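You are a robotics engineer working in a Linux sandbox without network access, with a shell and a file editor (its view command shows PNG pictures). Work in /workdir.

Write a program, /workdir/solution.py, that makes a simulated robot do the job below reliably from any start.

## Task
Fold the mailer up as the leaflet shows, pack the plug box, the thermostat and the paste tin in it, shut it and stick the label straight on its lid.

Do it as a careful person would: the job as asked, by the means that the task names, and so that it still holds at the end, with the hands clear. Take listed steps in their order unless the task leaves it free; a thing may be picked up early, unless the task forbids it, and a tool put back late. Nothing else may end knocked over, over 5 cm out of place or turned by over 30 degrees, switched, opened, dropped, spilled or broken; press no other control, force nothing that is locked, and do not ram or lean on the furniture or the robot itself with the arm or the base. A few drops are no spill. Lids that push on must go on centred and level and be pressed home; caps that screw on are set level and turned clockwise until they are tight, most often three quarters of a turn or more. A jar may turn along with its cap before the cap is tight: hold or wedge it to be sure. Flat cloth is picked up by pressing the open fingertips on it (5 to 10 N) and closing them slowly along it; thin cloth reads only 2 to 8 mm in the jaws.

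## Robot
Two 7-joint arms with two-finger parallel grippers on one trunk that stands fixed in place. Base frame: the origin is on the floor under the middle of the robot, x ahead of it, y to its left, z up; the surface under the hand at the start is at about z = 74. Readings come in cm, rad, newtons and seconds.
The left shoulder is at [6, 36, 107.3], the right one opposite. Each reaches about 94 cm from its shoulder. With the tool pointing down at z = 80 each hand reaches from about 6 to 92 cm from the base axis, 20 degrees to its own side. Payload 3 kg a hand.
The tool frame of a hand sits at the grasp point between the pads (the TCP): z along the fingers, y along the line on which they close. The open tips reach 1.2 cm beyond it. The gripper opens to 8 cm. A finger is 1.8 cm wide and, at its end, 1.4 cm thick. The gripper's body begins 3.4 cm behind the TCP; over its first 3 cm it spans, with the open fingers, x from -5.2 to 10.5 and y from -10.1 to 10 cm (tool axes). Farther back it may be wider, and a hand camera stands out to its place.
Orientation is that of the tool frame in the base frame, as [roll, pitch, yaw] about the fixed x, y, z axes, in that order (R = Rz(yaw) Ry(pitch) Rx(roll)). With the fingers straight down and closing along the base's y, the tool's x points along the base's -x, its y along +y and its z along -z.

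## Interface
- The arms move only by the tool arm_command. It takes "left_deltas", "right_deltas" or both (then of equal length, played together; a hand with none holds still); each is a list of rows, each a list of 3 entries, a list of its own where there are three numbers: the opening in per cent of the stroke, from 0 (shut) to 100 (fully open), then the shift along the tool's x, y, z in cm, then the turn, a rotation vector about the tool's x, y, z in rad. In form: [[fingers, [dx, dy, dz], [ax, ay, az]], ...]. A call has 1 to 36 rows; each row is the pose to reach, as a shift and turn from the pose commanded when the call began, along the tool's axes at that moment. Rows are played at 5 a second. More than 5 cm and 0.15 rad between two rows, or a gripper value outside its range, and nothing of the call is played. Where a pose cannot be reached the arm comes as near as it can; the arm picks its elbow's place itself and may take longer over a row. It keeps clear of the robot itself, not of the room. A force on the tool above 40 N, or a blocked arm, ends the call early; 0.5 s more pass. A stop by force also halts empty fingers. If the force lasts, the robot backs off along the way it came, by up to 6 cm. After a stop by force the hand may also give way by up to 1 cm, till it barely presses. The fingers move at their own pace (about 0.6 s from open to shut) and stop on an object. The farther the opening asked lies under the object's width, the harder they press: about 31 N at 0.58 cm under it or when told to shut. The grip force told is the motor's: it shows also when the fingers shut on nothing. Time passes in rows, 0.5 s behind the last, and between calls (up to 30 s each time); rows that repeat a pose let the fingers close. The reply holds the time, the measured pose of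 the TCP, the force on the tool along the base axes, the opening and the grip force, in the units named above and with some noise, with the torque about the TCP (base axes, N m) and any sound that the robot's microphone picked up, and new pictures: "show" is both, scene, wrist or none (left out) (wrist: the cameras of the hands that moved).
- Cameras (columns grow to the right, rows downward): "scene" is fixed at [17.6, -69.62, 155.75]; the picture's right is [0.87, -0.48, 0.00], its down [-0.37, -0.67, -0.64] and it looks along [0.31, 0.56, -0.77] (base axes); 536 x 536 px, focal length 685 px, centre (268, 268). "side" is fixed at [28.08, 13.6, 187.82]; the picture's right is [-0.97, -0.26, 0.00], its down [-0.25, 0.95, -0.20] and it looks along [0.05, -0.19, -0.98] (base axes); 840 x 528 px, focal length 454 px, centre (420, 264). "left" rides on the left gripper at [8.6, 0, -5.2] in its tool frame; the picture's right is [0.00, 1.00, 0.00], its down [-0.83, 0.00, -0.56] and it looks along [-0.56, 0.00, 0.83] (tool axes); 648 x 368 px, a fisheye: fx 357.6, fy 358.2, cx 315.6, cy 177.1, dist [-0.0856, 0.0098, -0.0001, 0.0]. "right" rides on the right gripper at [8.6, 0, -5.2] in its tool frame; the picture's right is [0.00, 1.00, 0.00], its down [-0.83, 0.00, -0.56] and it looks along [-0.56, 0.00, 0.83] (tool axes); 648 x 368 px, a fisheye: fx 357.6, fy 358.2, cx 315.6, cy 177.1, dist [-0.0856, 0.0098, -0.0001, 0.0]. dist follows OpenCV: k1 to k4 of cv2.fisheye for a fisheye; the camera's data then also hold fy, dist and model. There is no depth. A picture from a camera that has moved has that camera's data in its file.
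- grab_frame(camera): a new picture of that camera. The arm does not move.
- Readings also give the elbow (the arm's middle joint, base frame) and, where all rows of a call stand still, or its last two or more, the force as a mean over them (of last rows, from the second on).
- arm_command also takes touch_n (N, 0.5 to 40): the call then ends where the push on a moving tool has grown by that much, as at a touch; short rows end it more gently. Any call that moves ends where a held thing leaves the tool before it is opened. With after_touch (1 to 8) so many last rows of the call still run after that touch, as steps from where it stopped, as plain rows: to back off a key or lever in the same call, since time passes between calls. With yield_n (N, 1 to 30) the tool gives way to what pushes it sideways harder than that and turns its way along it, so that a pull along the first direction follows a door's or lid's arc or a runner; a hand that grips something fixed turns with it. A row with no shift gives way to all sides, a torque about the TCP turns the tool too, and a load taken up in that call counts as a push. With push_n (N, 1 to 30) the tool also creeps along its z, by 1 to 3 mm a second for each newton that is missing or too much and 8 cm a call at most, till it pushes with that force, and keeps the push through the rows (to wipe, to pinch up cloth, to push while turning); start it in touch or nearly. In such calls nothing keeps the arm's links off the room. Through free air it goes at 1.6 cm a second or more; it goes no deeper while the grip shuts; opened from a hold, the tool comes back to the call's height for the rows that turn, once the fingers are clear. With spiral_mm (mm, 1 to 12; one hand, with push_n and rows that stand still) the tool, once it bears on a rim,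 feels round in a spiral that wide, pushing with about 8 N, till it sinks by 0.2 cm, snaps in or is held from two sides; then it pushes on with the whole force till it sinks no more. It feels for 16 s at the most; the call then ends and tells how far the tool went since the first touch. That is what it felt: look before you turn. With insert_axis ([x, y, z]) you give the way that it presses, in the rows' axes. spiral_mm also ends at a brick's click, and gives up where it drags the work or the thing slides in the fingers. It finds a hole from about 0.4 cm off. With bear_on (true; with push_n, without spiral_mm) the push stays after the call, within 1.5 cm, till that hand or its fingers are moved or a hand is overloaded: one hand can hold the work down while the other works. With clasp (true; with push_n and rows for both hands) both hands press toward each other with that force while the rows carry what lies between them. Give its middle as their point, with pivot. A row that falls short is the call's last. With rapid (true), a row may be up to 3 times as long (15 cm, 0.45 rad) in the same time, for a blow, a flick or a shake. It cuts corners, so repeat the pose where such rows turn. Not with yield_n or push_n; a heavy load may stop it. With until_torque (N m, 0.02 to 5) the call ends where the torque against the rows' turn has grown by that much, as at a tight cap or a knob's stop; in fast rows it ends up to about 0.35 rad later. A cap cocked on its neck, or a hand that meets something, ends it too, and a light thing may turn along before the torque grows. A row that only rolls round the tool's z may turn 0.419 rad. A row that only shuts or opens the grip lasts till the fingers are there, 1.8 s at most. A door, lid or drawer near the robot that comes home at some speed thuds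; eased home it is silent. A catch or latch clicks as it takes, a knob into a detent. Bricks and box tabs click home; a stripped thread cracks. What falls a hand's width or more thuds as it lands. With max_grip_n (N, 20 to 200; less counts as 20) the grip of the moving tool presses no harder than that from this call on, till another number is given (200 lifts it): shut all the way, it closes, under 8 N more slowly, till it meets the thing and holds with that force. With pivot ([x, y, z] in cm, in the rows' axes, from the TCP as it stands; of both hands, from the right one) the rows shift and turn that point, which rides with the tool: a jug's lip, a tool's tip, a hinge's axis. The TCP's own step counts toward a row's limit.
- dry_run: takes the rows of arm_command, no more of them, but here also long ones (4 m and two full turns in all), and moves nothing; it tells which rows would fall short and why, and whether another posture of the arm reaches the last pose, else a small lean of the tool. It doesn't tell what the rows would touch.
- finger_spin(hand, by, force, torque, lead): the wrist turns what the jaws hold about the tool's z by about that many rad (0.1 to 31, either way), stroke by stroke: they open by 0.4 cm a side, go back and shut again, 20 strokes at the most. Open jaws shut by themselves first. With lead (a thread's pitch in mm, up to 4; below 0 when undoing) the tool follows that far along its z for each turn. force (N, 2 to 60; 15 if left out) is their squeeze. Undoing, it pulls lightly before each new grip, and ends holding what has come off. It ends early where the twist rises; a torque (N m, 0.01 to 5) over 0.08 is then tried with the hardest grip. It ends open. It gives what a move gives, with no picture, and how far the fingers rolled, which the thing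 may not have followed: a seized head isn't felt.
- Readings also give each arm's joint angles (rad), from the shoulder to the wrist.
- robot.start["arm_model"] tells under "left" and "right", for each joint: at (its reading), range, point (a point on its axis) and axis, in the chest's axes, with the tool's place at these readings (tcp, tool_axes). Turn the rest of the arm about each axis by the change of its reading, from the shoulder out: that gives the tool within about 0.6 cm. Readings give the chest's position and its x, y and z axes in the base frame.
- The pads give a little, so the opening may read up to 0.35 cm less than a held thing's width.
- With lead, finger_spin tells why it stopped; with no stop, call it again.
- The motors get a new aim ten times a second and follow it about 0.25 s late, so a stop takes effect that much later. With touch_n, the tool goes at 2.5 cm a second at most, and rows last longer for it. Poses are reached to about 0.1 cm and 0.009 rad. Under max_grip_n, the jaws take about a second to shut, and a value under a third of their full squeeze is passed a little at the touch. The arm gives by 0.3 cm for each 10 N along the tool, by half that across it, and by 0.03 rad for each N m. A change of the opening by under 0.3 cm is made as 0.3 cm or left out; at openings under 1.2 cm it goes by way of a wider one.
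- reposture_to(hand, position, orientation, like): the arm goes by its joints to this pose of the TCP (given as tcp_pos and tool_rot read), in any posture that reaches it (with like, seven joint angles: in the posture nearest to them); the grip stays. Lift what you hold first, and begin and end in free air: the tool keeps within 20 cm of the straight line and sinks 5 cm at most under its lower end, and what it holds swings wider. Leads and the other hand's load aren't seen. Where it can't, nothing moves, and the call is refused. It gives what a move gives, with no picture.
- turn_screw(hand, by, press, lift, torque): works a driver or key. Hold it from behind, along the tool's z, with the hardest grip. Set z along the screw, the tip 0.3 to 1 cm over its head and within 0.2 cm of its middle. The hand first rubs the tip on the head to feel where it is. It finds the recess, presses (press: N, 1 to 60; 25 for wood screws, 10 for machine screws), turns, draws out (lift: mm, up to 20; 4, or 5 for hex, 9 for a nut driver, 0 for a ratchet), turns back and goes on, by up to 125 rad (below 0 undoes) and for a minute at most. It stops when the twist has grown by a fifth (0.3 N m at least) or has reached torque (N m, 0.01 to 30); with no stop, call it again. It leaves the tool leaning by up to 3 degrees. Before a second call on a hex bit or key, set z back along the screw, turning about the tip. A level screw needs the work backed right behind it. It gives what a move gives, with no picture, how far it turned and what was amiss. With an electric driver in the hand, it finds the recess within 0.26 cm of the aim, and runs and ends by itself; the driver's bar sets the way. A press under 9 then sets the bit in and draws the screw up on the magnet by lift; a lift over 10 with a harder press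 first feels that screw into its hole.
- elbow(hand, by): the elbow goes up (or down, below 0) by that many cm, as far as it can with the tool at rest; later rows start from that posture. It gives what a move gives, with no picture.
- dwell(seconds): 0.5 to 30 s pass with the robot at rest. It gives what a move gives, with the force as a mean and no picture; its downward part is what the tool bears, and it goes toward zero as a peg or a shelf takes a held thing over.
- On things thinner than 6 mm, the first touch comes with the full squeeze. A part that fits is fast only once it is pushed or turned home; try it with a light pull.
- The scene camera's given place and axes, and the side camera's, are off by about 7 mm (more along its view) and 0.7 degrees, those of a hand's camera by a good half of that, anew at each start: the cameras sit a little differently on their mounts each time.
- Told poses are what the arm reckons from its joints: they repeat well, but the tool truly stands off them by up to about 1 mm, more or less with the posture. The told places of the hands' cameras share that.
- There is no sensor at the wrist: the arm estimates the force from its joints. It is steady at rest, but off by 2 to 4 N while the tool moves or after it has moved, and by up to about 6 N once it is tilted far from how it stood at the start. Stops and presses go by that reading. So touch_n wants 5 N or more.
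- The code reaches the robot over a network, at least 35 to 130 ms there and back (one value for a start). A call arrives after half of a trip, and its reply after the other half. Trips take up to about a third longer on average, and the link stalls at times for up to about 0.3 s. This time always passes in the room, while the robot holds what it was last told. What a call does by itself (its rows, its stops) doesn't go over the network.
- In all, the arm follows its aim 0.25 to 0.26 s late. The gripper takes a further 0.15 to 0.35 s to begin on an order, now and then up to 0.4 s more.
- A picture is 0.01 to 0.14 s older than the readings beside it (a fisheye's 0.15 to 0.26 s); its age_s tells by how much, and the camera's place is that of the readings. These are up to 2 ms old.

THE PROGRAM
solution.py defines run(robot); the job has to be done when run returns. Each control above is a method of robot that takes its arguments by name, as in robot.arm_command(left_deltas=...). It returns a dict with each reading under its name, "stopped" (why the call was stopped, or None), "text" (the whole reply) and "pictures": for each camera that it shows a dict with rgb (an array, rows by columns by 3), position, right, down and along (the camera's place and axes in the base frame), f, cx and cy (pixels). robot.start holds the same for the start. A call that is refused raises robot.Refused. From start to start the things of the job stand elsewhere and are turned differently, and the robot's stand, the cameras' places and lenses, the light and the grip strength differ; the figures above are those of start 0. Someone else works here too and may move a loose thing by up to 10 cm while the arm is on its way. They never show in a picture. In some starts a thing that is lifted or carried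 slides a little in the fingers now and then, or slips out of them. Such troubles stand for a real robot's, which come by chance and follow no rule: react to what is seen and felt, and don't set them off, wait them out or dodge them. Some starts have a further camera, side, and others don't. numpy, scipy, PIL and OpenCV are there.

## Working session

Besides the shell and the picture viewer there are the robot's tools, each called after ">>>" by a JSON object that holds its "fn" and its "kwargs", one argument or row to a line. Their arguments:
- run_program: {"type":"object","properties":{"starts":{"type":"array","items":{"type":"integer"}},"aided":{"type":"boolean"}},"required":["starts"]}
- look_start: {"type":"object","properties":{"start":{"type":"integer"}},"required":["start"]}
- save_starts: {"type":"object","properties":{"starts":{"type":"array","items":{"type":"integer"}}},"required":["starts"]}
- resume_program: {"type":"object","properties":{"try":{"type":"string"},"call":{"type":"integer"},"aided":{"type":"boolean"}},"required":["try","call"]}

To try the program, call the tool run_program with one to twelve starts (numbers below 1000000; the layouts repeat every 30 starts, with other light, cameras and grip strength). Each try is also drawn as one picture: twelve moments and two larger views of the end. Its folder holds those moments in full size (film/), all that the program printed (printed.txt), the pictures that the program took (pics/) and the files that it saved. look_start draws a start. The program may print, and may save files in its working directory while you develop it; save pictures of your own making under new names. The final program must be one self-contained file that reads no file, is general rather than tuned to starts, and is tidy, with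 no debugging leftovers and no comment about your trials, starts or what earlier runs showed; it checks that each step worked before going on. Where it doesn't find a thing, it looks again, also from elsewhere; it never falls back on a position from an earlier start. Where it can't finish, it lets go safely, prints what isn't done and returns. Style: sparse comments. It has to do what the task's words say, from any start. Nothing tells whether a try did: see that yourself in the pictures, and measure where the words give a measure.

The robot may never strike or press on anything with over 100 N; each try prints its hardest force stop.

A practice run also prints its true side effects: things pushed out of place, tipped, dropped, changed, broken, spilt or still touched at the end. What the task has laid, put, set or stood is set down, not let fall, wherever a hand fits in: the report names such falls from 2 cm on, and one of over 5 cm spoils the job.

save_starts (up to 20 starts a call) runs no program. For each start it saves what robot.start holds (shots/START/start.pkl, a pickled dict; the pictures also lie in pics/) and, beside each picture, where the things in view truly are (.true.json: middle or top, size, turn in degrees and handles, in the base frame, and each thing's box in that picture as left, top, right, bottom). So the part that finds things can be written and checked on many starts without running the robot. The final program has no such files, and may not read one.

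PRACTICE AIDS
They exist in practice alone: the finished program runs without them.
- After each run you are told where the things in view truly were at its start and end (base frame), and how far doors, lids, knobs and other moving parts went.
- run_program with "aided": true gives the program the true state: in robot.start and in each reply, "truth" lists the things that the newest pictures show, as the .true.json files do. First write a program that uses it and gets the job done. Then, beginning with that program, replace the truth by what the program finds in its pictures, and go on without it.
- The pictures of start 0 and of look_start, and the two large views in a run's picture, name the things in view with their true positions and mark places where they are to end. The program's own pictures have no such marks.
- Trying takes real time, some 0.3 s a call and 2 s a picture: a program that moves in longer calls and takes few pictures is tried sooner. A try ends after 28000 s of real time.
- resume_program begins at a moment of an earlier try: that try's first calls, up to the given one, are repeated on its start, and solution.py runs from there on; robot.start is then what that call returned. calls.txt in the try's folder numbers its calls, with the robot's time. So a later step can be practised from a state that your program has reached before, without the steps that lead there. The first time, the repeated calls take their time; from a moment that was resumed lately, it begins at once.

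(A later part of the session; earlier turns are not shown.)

>>> {"fn": "run_program", "kwargs": {
  "starts": [30,32,37,44],
  "aided": true
}}

```text
start 30: the program crashed; ended at 1654 s after 1209 calls; force stops 3, the hardest at 40 N; side effects: none; picture: runs/110_start30/film.png
truly, at the start (base frame, cm): mailer middle [50.2, -6.6, 74.1], turned 32.0 degrees; plug box middle [36.8, 36.4, 74.9], turned -70.0 degrees; mailer inside top [50.0, -6.3, 74.3], turned 32.0 degrees; thermostat middle [53.7, 36.0, 76.2], turned 71.0 degrees; paste tin middle [61.8, 37.9, 75.2], turned -117.0 degrees; label middle [39.9, -37.1, 81.5], turned -61.0 degrees; mailer front wall middle [55.2, -14.6, 74.1], turned to 0.0 degrees (shut 90.0, open 0.0); mailer right front ear middle [65.1, -8.3, 74.1], turned to -0.0 degrees (shut 90.0, open 0.0); mailer left front ear middle [45.2, -20.7, 74.1], turned to -0.0 degrees (shut 90.0, open 0.0); mailer right outer wall middle [60.9, 0.1, 74.1], turned to 0.0 degrees (shut 90.0, open 0.0); mailer right lid wing middle [49.3, 14.9, 74.1], turned to 0.0 degrees (shut 90.0, open 0.0); mailer right wall top middle [63.9, 2.0, 74.1], turned to 0.0 degrees (shut 90.0, open 0.0); mailer right inner wall middle [66.9, 3.8, 74.1], turned to 0.0 degrees (shut 90.0, open 0.0); label feeder middle [42.2, -35.8, 77.7], turned -61.0 degrees; mailer left outer wall middle [39.5, -13.3, 74.1], turned to 0.0 degrees (shut 90.0, open 0.0); mailer right back ear middle [55.2, 7.5, 74.1], turned to 0.0 degrees (shut 90.0, open 0.0)
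truly, at the end (base frame, cm): label middle [39.9, -37.1, 81.5], turned -61.0 degrees; label feeder middle [42.2, -35.8, 77.7], turned -61.0 degrees; mailer right wall top middle [46.7, 3.0, 80.6], turned to 91.0 degrees (shut 90.0, open 0.0); mailer right outer wall middle [46.7, 2.7, 77.4], turned to 89.6 degrees (shut 90.0, open 0.0)
truly, parts that move: mailer front wall turns from 90 (shut) to 0 (open) degrees: 0 at the start, 0 to 137.5 on the way, 89.4 at the end; mailer right front ear turns from 90 (shut) to 0 (open) degrees: -0 at the start, -5.5 to 142.6 on the way, 89.5 at the end; mailer left front ear turns from 90 (shut) to 0 (open) degrees: -0 at the start, -5.5 to 142.7 on the way, 89.5 at the end; mailer right outer wall turns from 90 (shut) to 0 (open) degrees: 0 at the start, -0.2 to 90.4 on the way, 89.6 at the end; mailer right lid wing turns from 90 (shut) to 0 (open) degrees: 0 at the start, -0.1 to 149.2 on the way, 89.1 at the end; mailer right wall top turns from 90 (shut) to 0 (open) degrees: 0 at the start, 0 to 97.8 on the way, 91 at the end; mailer right inner wall turns from 90 (shut) to 0 (open) degrees: 0 at the start, -0.1 to 98.8 on the way, 88.4 at the end; mailer left outer wall turns from 90 (shut) to 0 (open) degrees: 0 at the start, 0 to 90.4 on the way, 89.6 at the end
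^^^^^^^^^^^^^^^^^^^^^^^^^^^^^^^^^^^
  File "solution.py", line 2004, in _heard
    try: return _play(self, *a, **k)
                ~~~~~^^^^^^^^^^^^^^^
  File "solution.py", line 451, in play
    return self.play({h: self.rows(h, r[done:]) for h, r in rows.items()}, retries, slack, **options)
           ~~~~~~~~~^^^^^^^^^^^^^^^^^^^^^^^^^^^^^^^^^^^^^^^^^^^^^^^^^^^^^^^^^^^^^^^^^^^^^^^^^^^^^^^^^
  File "solution.py", line 2004, in _heard
    try: return _play(self, *a, **k)
                ~~~~~^^^^^^^^^^^^^^^
  File "solution.py", line 451, in play
    return self.play({h: self.rows(h, r[done:]) for h, r in rows.items()}, retries, slack, **options)
           ~~~~~~~~~^^^^^^^^^^^^^^^^^^^^^^^^^^^^^^^^^^^^^^^^^^^^^^^^^^^^^^^^^^^^^^^^^^^^^^^^^^^^^^^^^
  File "solution.py", line 2004, in _heard
    try: return _play(self, *a, **k)
                ~~~~~^^^^^^^^^^^^^^^
  File "solution.py", line 429, in play
    self.reply = self.robot.arm_command(**deltas, **options)
                 ~~~~~~~~~~~~~~~~~~~~~~^^^^^^^^^^^^^^^^^^^^^
    ~~~~~~~~~^^^^^^^^^^^^^^^^^^^^^^^^^^^^^^^^^^^^^^^^^^^^^^^^^^^^^^^^^^^^^^^^^^^^^^^^^^^^^^^^^^^^
    for chunk in iterable:
                 ^^^^^^^^
    yield from _iterencode_dict(o, _current_indent_level)
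    yield from chunks
    yield from chunks
    yield from chunks
    yield from chunks
    yield buf + _floatstr(value)
                ~~~~~~~~~^^^^^^^
RecursionError: maximum recursion depth exceeded

start 32: the program ran to its end; ended at 1394 s after 771 calls; force stops 0; side effects: none; picture: runs/110_start32/film.png
truly, at the start (base frame, cm): mailer middle [62.6, 11.7, 74.1], turned 85.0 degrees; plug box middle [47.5, 53.0, 74.9], turned -22.0 degrees; mailer inside top [62.2, 11.7, 74.3], turned 85.0 degrees; thermostat middle [52.0, 32.0, 76.2], turned -85.0 degrees; paste tin middle [42.0, 33.6, 75.2], turned -35.0 degrees; label middle [47.5, -23.5, 81.5], turned -109.0 degrees; mailer left lid wing middle [43.1, 2.6, 74.1], turned to 0.0 degrees (shut 90.0, open 0.0); mailer left back ear middle [52.4, 0.7, 74.1], turned to 0.0 degrees (shut 90.0, open 0.0); label feeder middle [49.9, -24.4, 77.7], turned -109.0 degrees; mailer right lid wing middle [44.8, 23.8, 74.1], turned to 0.0 degrees (shut 90.0, open 0.0); mailer right back ear middle [54.3, 24.1, 74.1], turned to 0.0 degrees (shut 90.0, open 0.0); mailer lid middle [44.0, 13.2, 74.1], turned to -0.0 degrees (shut 90.0, open 0.0); mailer left inner wall middle [61.0, -8.0, 74.1], turned to 0.0 degrees (shut 90.0, open 0.0); mailer tuck flap middle [35.2, 13.9, 74.1], turned to -0.0 degrees (shut 90.0, open 0.0); mailer left wall top middle [61.3, -4.5, 74.1], turned to 0.0 degrees (shut 90.0, open 0.0); mailer left outer wall middle [61.6, -0.9, 74.1], turned to 0.0 degrees (shut 90.0, open 0.0)
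truly, at the end (base frame, cm): label middle [50.0, 20.0, 80.6], turned -93.0 degrees; mailer left wall top middle [50.5, 30.9, 80.6], turned to 91.7 degrees (shut 90.0, open 0.0); mailer left lid wing middle [50.5, 30.1, 78.0], turned to 89.1 degrees (shut 90.0, open 0.0); mailer left outer wall middle [50.5, 31.2, 77.4], turned to 89.6 degrees (shut 90.0, open 0.0); mailer left inner wall middle [50.4, 30.5, 77.4], turned to 87.7 degrees (shut 90.0, open 0.0); mailer lid middle [50.1, 21.9, 80.4], turned to 91.5 degrees (shut 90.0, open 0.0); label feeder middle [49.9, -24.4, 77.7], turned -109.0 degrees; mailer front wall middle [43.8, 22.2, 77.4], turned to 89.5 degrees (shut 90.0, open 0.0); mailer tuck flap middle [44.2, 22.2, 77.3], turned to 88.1 degrees (shut 90.0, open 0.0); mailer back wall middle [56.1, 21.6, 77.4], turned to 90.7 degrees (shut 90.0, open 0.0); mailer right wall top middle [49.6, 12.9, 80.6], turned to 91.0 degrees (shut 90.0, open 0.0); mailer right lid wing middle [49.7, 13.7, 78.0], turned to 89.1 degrees (shut 90.0, open 0.0); mailer right inner wall middle [49.6, 13.3, 77.4], turned to 88.4 degrees (shut 90.0, open 0.0); mailer right outer wall middle [49.6, 12.6, 77.4], turned to 89.6 degrees (shut 90.0, open 0.0)
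truly, parts that move: mailer left lid wing turns from 90 (shut) to 0 (open) degrees: 0 at the start, 0 to 147.1 on the way, 89.1 at the end; mailer left back ear turns from 90 (shut) to 0 (open) degrees: 0 at the start, 0 to 138.1 on the way, 89.6 at the end; mailer right lid wing turns from 90 (shut) to 0 (open) degrees: 0 at the start, 0 to 148.8 on the way, 89.1 at the end; mailer right back ear turns from 90 (shut) to 0 (open) degrees: 0 at the start, 0 to 140 on the way, 89.5 at the end; mailer lid turns from 90 (shut) to 0 (open) degrees: -0 at the start, -26.7 to 91.5 on the way, 91.5 at the end; mailer left inner wall turns from 90 (shut) to 0 (open) degrees: 0 at the start, 0 to 100.7 on the way, 87.7 at the end; mailer tuck flap turns from 90 (shut) to 0 (open) degrees: -0 at the start, -0.3 to 120.7 on the way, 88.1 at the end; mailer left wall top turns from 90 (shut) to 0 (open) degrees: 0 at the start, 0 to 98.1 on the way, 91.7 at the end

start 37: the program ran to its end; ended at 1310 s after 714 calls; force stops 2, the hardest at 40 N; side effects: none; picture: runs/110_start37/film.png
truly, at the start (base frame, cm): mailer middle [51.9, -0.3, 74.1], turned -131.0 degrees; plug box middle [53.1, 24.4, 74.9], turned -5.0 degrees; mailer inside top [52.2, -0.6, 74.3], turned -131.0 degrees; thermostat middle [41.6, 19.3, 76.2], turned -84.0 degrees; paste tin middle [75.7, 26.8, 75.2], turned -151.0 degrees; label middle [47.0, -32.3, 81.5], turned -105.0 degrees; mailer back wall middle [59.0, -6.5, 74.1], turned to -0.0 degrees (shut 90.0, open 0.0); mailer right back ear middle [51.2, -15.3, 74.1], turned to 0.0 degrees (shut 90.0, open 0.0); mailer right lid wing middle [59.1, -20.6, 74.1], turned to 0.0 degrees (shut 90.0, open 0.0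); mailer lid middle [66.0, -12.6, 74.1], turned to -0.0 degrees (shut 90.0, open 0.0); mailer left front ear middle [52.7, 14.6, 74.1], turned to -0.0 degrees (shut 90.0, open 0.0); mailer right outer wall middle [43.6, -9.8, 74.1], turned to 0.0 degrees (shut 90.0, open 0.0); label feeder middle [49.5, -33.0, 77.7], turned -105.0 degrees; mailer right wall top middle [41.3, -12.5, 74.1], turned to 0.0 degrees (shut 90.0, open 0.0); mailer tuck flap middle [72.7, -18.4, 74.1], turned to -0.0 degrees (shut 90.0, open 0.0); mailer left lid wing middle [73.0, -4.6, 74.1], turned to 0.0 degrees (shut 90.0, open 0.0)
truly, at the end (base frame, cm): label middle [51.2, 11.8, 80.6], turned -94.0 degrees; label feeder middle [49.5, -33.0, 77.7], turned -105.0 degrees; mailer left wall top middle [51.1, 22.9, 80.7], turned to 88.7 degrees (shut 90.0, open 0.0); mailer left outer wall middle [51.1, 23.3, 77.4], turned to 89.6 degrees (shut 90.0, open 0.0); mailer left lid wing middle [51.2, 22.2, 78.0], turned to 89.1 degrees (shut 90.0, open 0.0); mailer left inner wall middle [51.1, 22.6, 77.5], turned to 90.7 degrees (shut 90.0, open 0.0); mailer lid middle [51.2, 13.9, 80.4], turned to 91.5 degrees (shut 90.0, open 0.0); mailer front wall middle [44.9, 13.9, 77.4], turned to 89.5 degrees (shut 90.0, open 0.0); mailer tuck flap middle [45.3, 13.9, 77.3], turned to 88.1 degrees (shut 90.0, open 0.0); mailer back wall middle [57.2, 14.0, 77.4], turned to 90.6 degrees (shut 90.0, open 0.0)
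truly, parts that move: mailer back wall turns from 90 (shut) to 0 (open) degrees: -0 at the start, -0.1 to 91.2 on the way, 90.6 at the end; mailer right back ear turns from 90 (shut) to 0 (open) degrees: 0 at the start, 0 to 141.5 on the way, 89.5 at the end; mailer right lid wing turns from 90 (shut) to 0 (open) degrees: 0 at the start, 0 to 150.7 on the way, 89.2 at the end; mailer lid turns from 90 (shut) to 0 (open) degrees: -0 at the start, -30.7 to 91.5 on the way, 91.5 at the end; mailer left front ear turns from 90 (shut) to 0 (open) degrees: -0 at the start, -1.6 to 141.3 on the way, 89.5 at the end; mailer right outer wall turns from 90 (shut) to 0 (open) degrees: 0 at the start, -0.1 to 90.4 on the way, 89.6 at the end; mailer right wall top turns from 90 (shut) to 0 (open) degrees: 0 at the start, 0 to 98 on the way, 90.9 at the end; mailer tuck flap turns from 90 (shut) to 0 (open) degrees: -0 at the start, -0 to 120.6 on the way, 88.1 at the end

start 44: the program ran to its end; ended at 1271 s after 690 calls; force stops 0; side effects: none; picture: runs/110_start44/film.png
truly, at the start (base frame, cm): mailer middle [51.5, 17.2, 74.1], turned -80.0 degrees; plug box middle [44.7, 52.4, 74.9], turned -94.0 degrees; mailer inside top [51.9, 17.3, 74.3], turned -80.0 degrees; thermostat middle [54.1, 49.8, 76.2], turned 6.0 degrees; paste tin middle [66.9, 38.1, 75.2], turned 41.0 degrees; label middle [47.5, -24.0, 81.5], turned -126.0 degrees; mailer left inner wall middle [48.2, 36.6, 74.1], turned to 0.0 degrees (shut 90.0, open 0.0); mailer left wall top middle [48.8, 33.2, 74.1], turned to 0.0 degrees (shut 90.0, open 0.0); mailer right back ear middle [62.6, 7.2, 74.1], turned to 0.0 degrees (shut 90.0, open 0.0); mailer left front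 ear middle [40.4, 27.2, 74.1], turned to -0.0 degrees (shut 90.0, open 0.0); mailer right inner wall middle [54.7, -2.2, 74.1], turned to 0.0 degrees (shut 90.0, open 0.0); mailer right wall top middle [54.2, 1.2, 74.1], turned to 0.0 degrees (shut 90.0, open 0.0); mailer right outer wall middle [53.6, 4.8, 74.1], turned to 0.0 degrees (shut 90.0, open 0.0); mailer left outer wall middle [49.4, 29.6, 74.1], turned to 0.0 degrees (shut 90.0, open 0.0); mailer right lid wing middle [71.7, 9.8, 74.1], turned to 0.0 degrees (shut 90.0, open 0.0); mailer back wall middle [60.8, 18.8, 74.1], turned to -0.0 degrees (shut 90.0, open 0.0)
truly, at the end (base frame, cm): label middle [51.9, 19.4, 80.6], turned -90.0 degrees; mailer left wall top middle [51.3, 30.3, 80.6], turned to 90.8 degrees (shut 90.0, open 0.0); mailer left lid wing middle [51.4, 29.6, 78.0], turned to 89.1 degrees (shut 90.0, open 0.0); mailer left outer wall middle [51.3, 30.7, 77.4], turned to 89.6 degrees (shut 90.0, open 0.0); mailer left inner wall middle [51.3, 30.0, 77.4], turned to 88.6 degrees (shut 90.0, open 0.0); label feeder middle [49.7, -25.5, 77.7], turned -126.0 degrees; mailer lid middle [51.4, 21.3, 80.4], turned to 91.5 degrees (shut 90.0, open 0.0); mailer front wall middle [45.2, 21.3, 77.4], turned to 89.5 degrees (shut 90.0, open 0.0); mailer tuck flap middle [45.5, 21.3, 77.3], turned to 88.1 degrees (shut 90.0, open 0.0); mailer back wall middle [57.5, 21.3, 77.4], turned to 90.7 degrees (shut 90.0, open 0.0); mailer right wall top middle [51.4, 12.3, 80.6], turned to 91.1 degrees (shut 90.0, open 0.0); mailer right lid wing middle [51.5, 13.1, 78.0], turned to 89.1 degrees (shut 90.0, open 0.0); mailer right inner wall middle [51.4, 12.7, 77.4], turned to 88.3 degrees (shut 90.0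, open 0.0); mailer right outer wall middle [51.4, 12.0, 77.4], turned to 89.6 degrees (shut 90.0, open 0.0)
truly, parts that move: mailer left inner wall turns from 90 (shut) to 0 (open) degrees: 0 at the start, 0 to 100.8 on the way, 88.6 at the end; mailer left wall top turns from 90 (shut) to 0 (open) degrees: 0 at the start, 0 to 98 on the way, 90.8 at the end; mailer right back ear turns from 90 (shut) to 0 (open) degrees: 0 at the start, 0 to 139.8 on the way, 89.6 at the end; mailer left front ear turns from 90 (shut) to 0 (open) degrees: -0 at the start, -4.1 to 142.5 on the way, 89.5 at the end; mailer right inner wall turns from 90 (shut) to 0 (open) degrees: 0 at the start, 0 to 101.2 on the way, 88.3 at the end; mailer right wall top turns from 90 (shut) to 0 (open) degrees: 0 at the start, 0 to 98.1 on the way, 91.1 at the end; mailer right outer wall turns from 90 (shut) to 0 (open) degrees: 0 at the start, 0 to 90.4 on the way, 89.6 at the end; mailer left outer wall turns from 90 (shut) to 0 (open) degrees: 0 at the start, 0 to 90.4 on the way, 89.6 at the end
```

```bash
cd /workdir; wc -l src/*.py; grep -n "def play" -A75 src/b_rig.py
```

```text
  323 src/a_core.py
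  274 src/b_rig.py
  344 src/c_eye.py
  235 src/d_plan.py
  797 src/e_job.py
   14 src/f_run.py
 1987 total
93:    def play(self, rows, retries=3, slack=0.4, **options):
94-        """Plays rows (pose, opening) of one hand or both. It goes on after a mere jolt, or rows short by less than `slack`."""
95-        count = max(map(len, rows.values()))
96-        rows = {h: r + r[-1:] * (count - len(r)) for h, r in rows.items()}
97-        self.bearing = {h: force for h, force in self.bearing.items() if h not in rows}
98-        if 'push_n' in options:
99-            self.strained |= set(rows)
100-        done = 0
101-        while done < count:
102-            local = {h: [(inv(self.aim[h]) @ T, g) for T, g in r[done:done + 36]] for h, r in rows.items()}
103-            n = min(next((i for i, (D, _) in enumerate(r) if i and np.trace(D) < 1.8), len(r)) for r in local.values())
104-            deltas = {h + '_deltas': [[float(g), D[:3, 3].tolist(), rotvec(D).tolist()] for D, g in r[:n]]
105-                      for h, r in local.items()}
106-            self.reply = self.robot.arm_command(**deltas, **options)
107-            self.heard += ''.join(re.findall('heard:.*', self.reply['text']))
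108-            short = re.search(r'\(row (\d+): [^()]*short by ([\d.]+) cm', self.reply['text'])
109-            stop = self.reply['stopped'] or ('a pose was out of reach' if short else '')
110-            row = re.search(r'row (\d+) \((\w+) hand\)', stop)
111-            done += min(n, int((row or short)[1])) if row or short else n
112-            for h, r in rows.items():
113-                self.aim[h], self.opening[h] = r[max(0, done - 1)]
114-            for h in HANDS:
115-                eased = np.linalg.norm((self.aim[h] - self.pose(h))[:3, 3]) > 0.3 + 0.04 * np.linalg.norm(self.force(h))
116-                if self.reply['stopped'] or h in rows and (stop or eased or 'push_n' in options):
117-                    self.aim[h] = self.pose(h)
118-            if retries and row and ('its limit' in stop or 'held thing left' in stop and self.width(row[2]) > CARD / 2):
119-                for h, force in self.bearing.items():
120-                    self.bear(h, force)
121-                rest = {h: self.rows(h, r[max(0, done - 1):], 0.6) for h, r in rows.items()}
122-                return self.play(rest, retries - 1, slack, **options)
123-            if self.reply['stopped']:
124-                raise (Slipped if 'held thing left' in stop else Stopped)(stop)
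125-            if short and float(short[2]) > slack:
126-                raise Short(stop)
127-            if stop and done < count:
128-                return self.play({h: self.rows(h, r[done:]) for h, r in rows.items()}, retries, slack, **options)
129-        if options.get('bear_on'):
130-            self.bearing.update(dict.fromkeys(rows, options['push_n']))
131-
132-    def rows(self, hand, way, step=4.0, angle=7.5):
133-        """A way is a list of poses or of (pose, opening); the opening changes evenly toward each."""
134-        out = [(self.aim[hand], self.opening[hand])]
135-        for goal in way:
136-            T0, g0 = out[-1]
137-            T, g = goal if isinstance(goal, tuple) else (goal, g0)
138-            poses = between(T0, T, step, angle)
139-            out += [(P, g0 + (g - g0) * (k + 1) / len(poses)) for k, P in enumerate(poses)]
140-        return out[1:]
141-
142-    def go(self, hand, way, step=4.0, angle=7.5, **options):
143-        self.play({hand: self.rows(hand, way, step, angle)}, **options)
144-
145-    def touch(self, hand, way, step, force=5):
146-        """Goes along the way till the hand meets something, and tells whether it did."""
147-        try:
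148-            self.go(hand, way, step, touch_n=force)
149-        except Stopped as stop:
150-            if 'changed by' not in str(stop):
151-                raise
152-            return True
153-        return False
154-
155-    def push(self, hand, way, force, direction, step=4.0, **options):
156-        self.go(hand, way, step, push_n=force, insert_axis=(direction @ self.aim[hand][:3, :3]).tolist(), **options)
157-
158-    def grip(self, hand, opening, **options):
159-        self.play({hand: [(self.aim[hand], opening)] * 3}, **options)
160-
161-    def bear(self, hand, force):
162-        """Presses straight down, and keeps pressing while the other hand works."""
163-        self.push(hand, [self.aim[hand]] * 10, force, -EZ, bear_on=True)
164-
165-    def relax(self, hand):
166-        """Lifts a hand that has pressed: only in free air does its reading tell where the robot is aiming it."""
167-        if hand in self.strained:
168-            self.go(hand, [shift(0, 0, 3) @ self.aim[hand]], step=1)
```

```bash
cd /workdir; grep -n JOLT runs/110_start30/trace.txt | tail -12 | cut -c1-400; tail -30 runs/110_start30/trace.txt | cut -c1-300; cat mk final
```

```text
549:JOLT out of reach, approached as far as the arm can: row 1 (row 1: the arm would meet the other arm; short by 2.7 cm and 0.035 rad) reach_label/travel/take_route
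550:JOLT out of reach, approached as far as the arm can: row 1 (row 1: the arm would meet the other arm; short by 2.7 cm and 0.035 rad) reach_label/travel/take_route
551:JOLT out of reach, approached as far as the arm can: row 1 (row 1: the arm would meet the other arm; short by 2.7 cm and 0.035 rad) reach_label/travel/take_route
552:JOLT out of reach, approached as far as the arm can: row 1 (row 1: the arm would meet the other arm; short by 2.7 cm and 0.035 rad) reach_label/travel/take_route
553:JOLT out of reach, approached as far as the arm can: row 1 (row 1: the arm would meet the other arm; short by 2.7 cm and 0.035 rad) reach_label/travel/take_route
554:JOLT out of reach, approached as far as the arm can: row 1 (row 1: the arm would meet the other arm; short by 2.7 cm and 0.035 rad) reach_label/travel/take_route
555:JOLT out of reach, approached as far as the arm can: row 1 (row 1: the arm would meet the other arm; short by 2.7 cm and 0.035 rad) reach_label/travel/take_route
556:JOLT out of reach, approached as far as the arm can: row 1 (row 1: the arm would meet the other arm; short by 2.7 cm and 0.035 rad) reach_label/travel/take_route
557:JOLT out of reach, approached as far as the arm can: row 1 (row 1: the arm would meet the other arm; short by 2.7 cm and 0.035 rad) reach_label/travel/take_route
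558:JOLT out of reach, approached as far as the arm can: row 1 (row 1: the arm would meet the other arm; short by 2.7 cm and 0.035 rad) reach_label/travel/take_route
559:JOLT out of reach, approached as far as the arm can: row 1 (row 1: the arm would meet the other arm; short by 2.7 cm and 0.035 rad) reach_label/travel/take_route
560:JOLT out of reach, approached as far as the arm can: row 1 (row 1: the arm would meet the other arm; short by 2.7 cm and 0.035 rad) reach_label/travel/take_route
JOLT out of reach, approached as far as the arm can: row 1 (row 1: the arm would meet the other arm; short by 2.7 cm and 0.035 rad) reach_label/travel/take_route
JOLT out of reach, approached as far as the arm can: row 1 (row 1: the arm would meet the other arm; short by 2.7 cm and 0.035 rad) reach_label/travel/take_route
JOLT out of reach, approached as far as the arm can: row 1 (row 1: the arm would meet the other arm; short by 2.7 cm and 0.035 rad) reach_label/travel/take_route
JOLT out of reach, approached as far as the arm can: row 1 (row 1: the arm would meet the other arm; short by 2.7 cm and 0.035 rad) reach_label/travel/take_route
JOLT out of reach, approached as far as the arm can: row 1 (row 1: the arm would meet the other arm; short by 2.7 cm and 0.035 rad) reach_label/travel/take_route
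JOLT out of reach, approached as far as the arm can: row 1 (row 1: the arm would meet the other arm; short by 2.7 cm and 0.035 rad) reach_label/travel/take_route
JOLT out of reach, approached as far as the arm can: row 1 (row 1: the arm would meet the other arm; short by 2.7 cm and 0.035 rad) reach_label/travel/take_route
JOLT out of reach, approached as far as the arm can: row 1 (row 1: the arm would meet the other arm; short by 2.7 cm and 0.035 rad) reach_label/travel/take_route
JOLT out of reach, approached as far as the arm can: row 1 (row 1: the arm would meet the other arm; short by 2.7 cm and 0.035 rad) reach_label/travel/take_route
JOLT out of reach, approached as far as the arm can: row 1 (row 1: the arm would meet the other arm; short by 2.7 cm and 0.035 rad) reach_label/travel/take_route
JOLT out of reach, approached as far as the arm can: row 1 (row 1: the arm would meet the other arm; short by 2.7 cm and 0.035 rad) reach_label/travel/take_route
JOLT out of reach, approached as far as the arm can: row 1 (row 1: the arm would meet the other arm; short by 2.7 cm and 0.035 rad) reach_label/travel/take_route
JOLT out of reach, approached as far as the arm can: row 1 (row 1: the arm would meet the other arm; short by 2.7 cm and 0.035 rad) reach_label/travel/take_route
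JOLT out of reach, approached as far as the arm can: row 1 (row 1: the arm would meet the other arm; short by 2.7 cm and 0.035 rad) reach_label/travel/take_route
JOLT out of reach, approached as far as the arm can: row 1 (row 1: the arm would meet the other arm; short by 2.7 cm and 0.035 rad) reach_label/travel/take_route
JOLT out of reach, approached as far as the arm can: row 1 (row 1: the arm would meet the other arm; short by 2.7 cm and 0.035 rad) reach_label/travel/take_route
JOLT out of reach, approached as far as the arm can: row 1 (row 1: the arm would meet the other arm; short by 2.7 cm and 0.035 rad) reach_label/travel/take_route
JOLT out of reach, approached as far as the arm can: row 1 (row 1: the arm would meet the other arm; short by 2.7 cm and 0.035 rad) reach_label/travel/take_route
JOLT out of reach, approached as far as the arm can: row 1 (row 1: the arm would meet the other arm; short by 2.7 cm and 0.035 rad) reach_label/travel/take_route
JOLT out of reach, approached as far as the arm can: row 1 (row 1: the arm would meet the other arm; short by 2.7 cm and 0.035 rad) reach_label/travel/take_route
JOLT out of reach, approached as far as the arm can: row 1 (row 1: the arm would meet the other arm; short by 2.7 cm and 0.035 rad) reach_label/travel/take_route
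JOLT out of reach, approached as far as the arm can: row 1 (row 1: the arm would meet the other arm; short by 2.7 cm and 0.035 rad) reach_label/travel/take_route
JOLT out of reach, approached as far as the arm can: row 1 (row 1: the arm would meet the other arm; short by 2.7 cm and 0.035 rad) reach_label/travel/take_route
JOLT out of reach, approached as far as the arm can: row 1 (row 1: the arm would meet the other arm; short by 2.7 cm and 0.035 rad) reach_label/travel/take_route
JOLT out of reach, approached as far as the arm can: row 1 (row 1: the arm would meet the other arm; short by 2.7 cm and 0.035 rad) reach_label/travel/take_route
JOLT out of reach, approached as far as the arm can: row 1 (row 1: the arm would meet the other arm; short by 2.7 cm and 0.035 rad) reach_label/travel/take_route
JOLT out of reach, approached as far as the arm can: row 1 (row 1: the arm would meet the other arm; short by 2.7 cm and 0.035 rad) reach_label/travel/take_route
JOLT out of reach, approached as far as the arm can: row 1 (row 1: the arm would meet the other arm; short by 2.7 cm and 0.035 rad) reach_label/travel/take_route
JOLT out of reach, approached as far as the arm can: row 1 (row 1: the arm would meet the other arm; short by 2.7 cm and 0.035 rad) reach_label/travel/take_route
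JOLT out of reach, approached as far as the arm can: row 1 (row 1: the arm would meet the other arm; short by 2.7 cm and 0.035 rad) reach_label/travel/take_route
#!/bin/bash
# mk part [mock args]: builds solution.py from src + dev/aid.py + dev/part.py
cd /workdir; p=$1; shift; cat src/[a-y]_*.py dev/aid.py dev/$p.py > solution.py; [ $# -gt 0 ] && python dev/mock.py "$@" | grep -i mock; true
#!/bin/bash
# the unaided, self-contained program
cd /workdir; cat src/[a-y]_*.py | grep -vE '^\s*self\.(note|tell)\(' > solution.py; python -c "import solution" && wc -l solution.py
```

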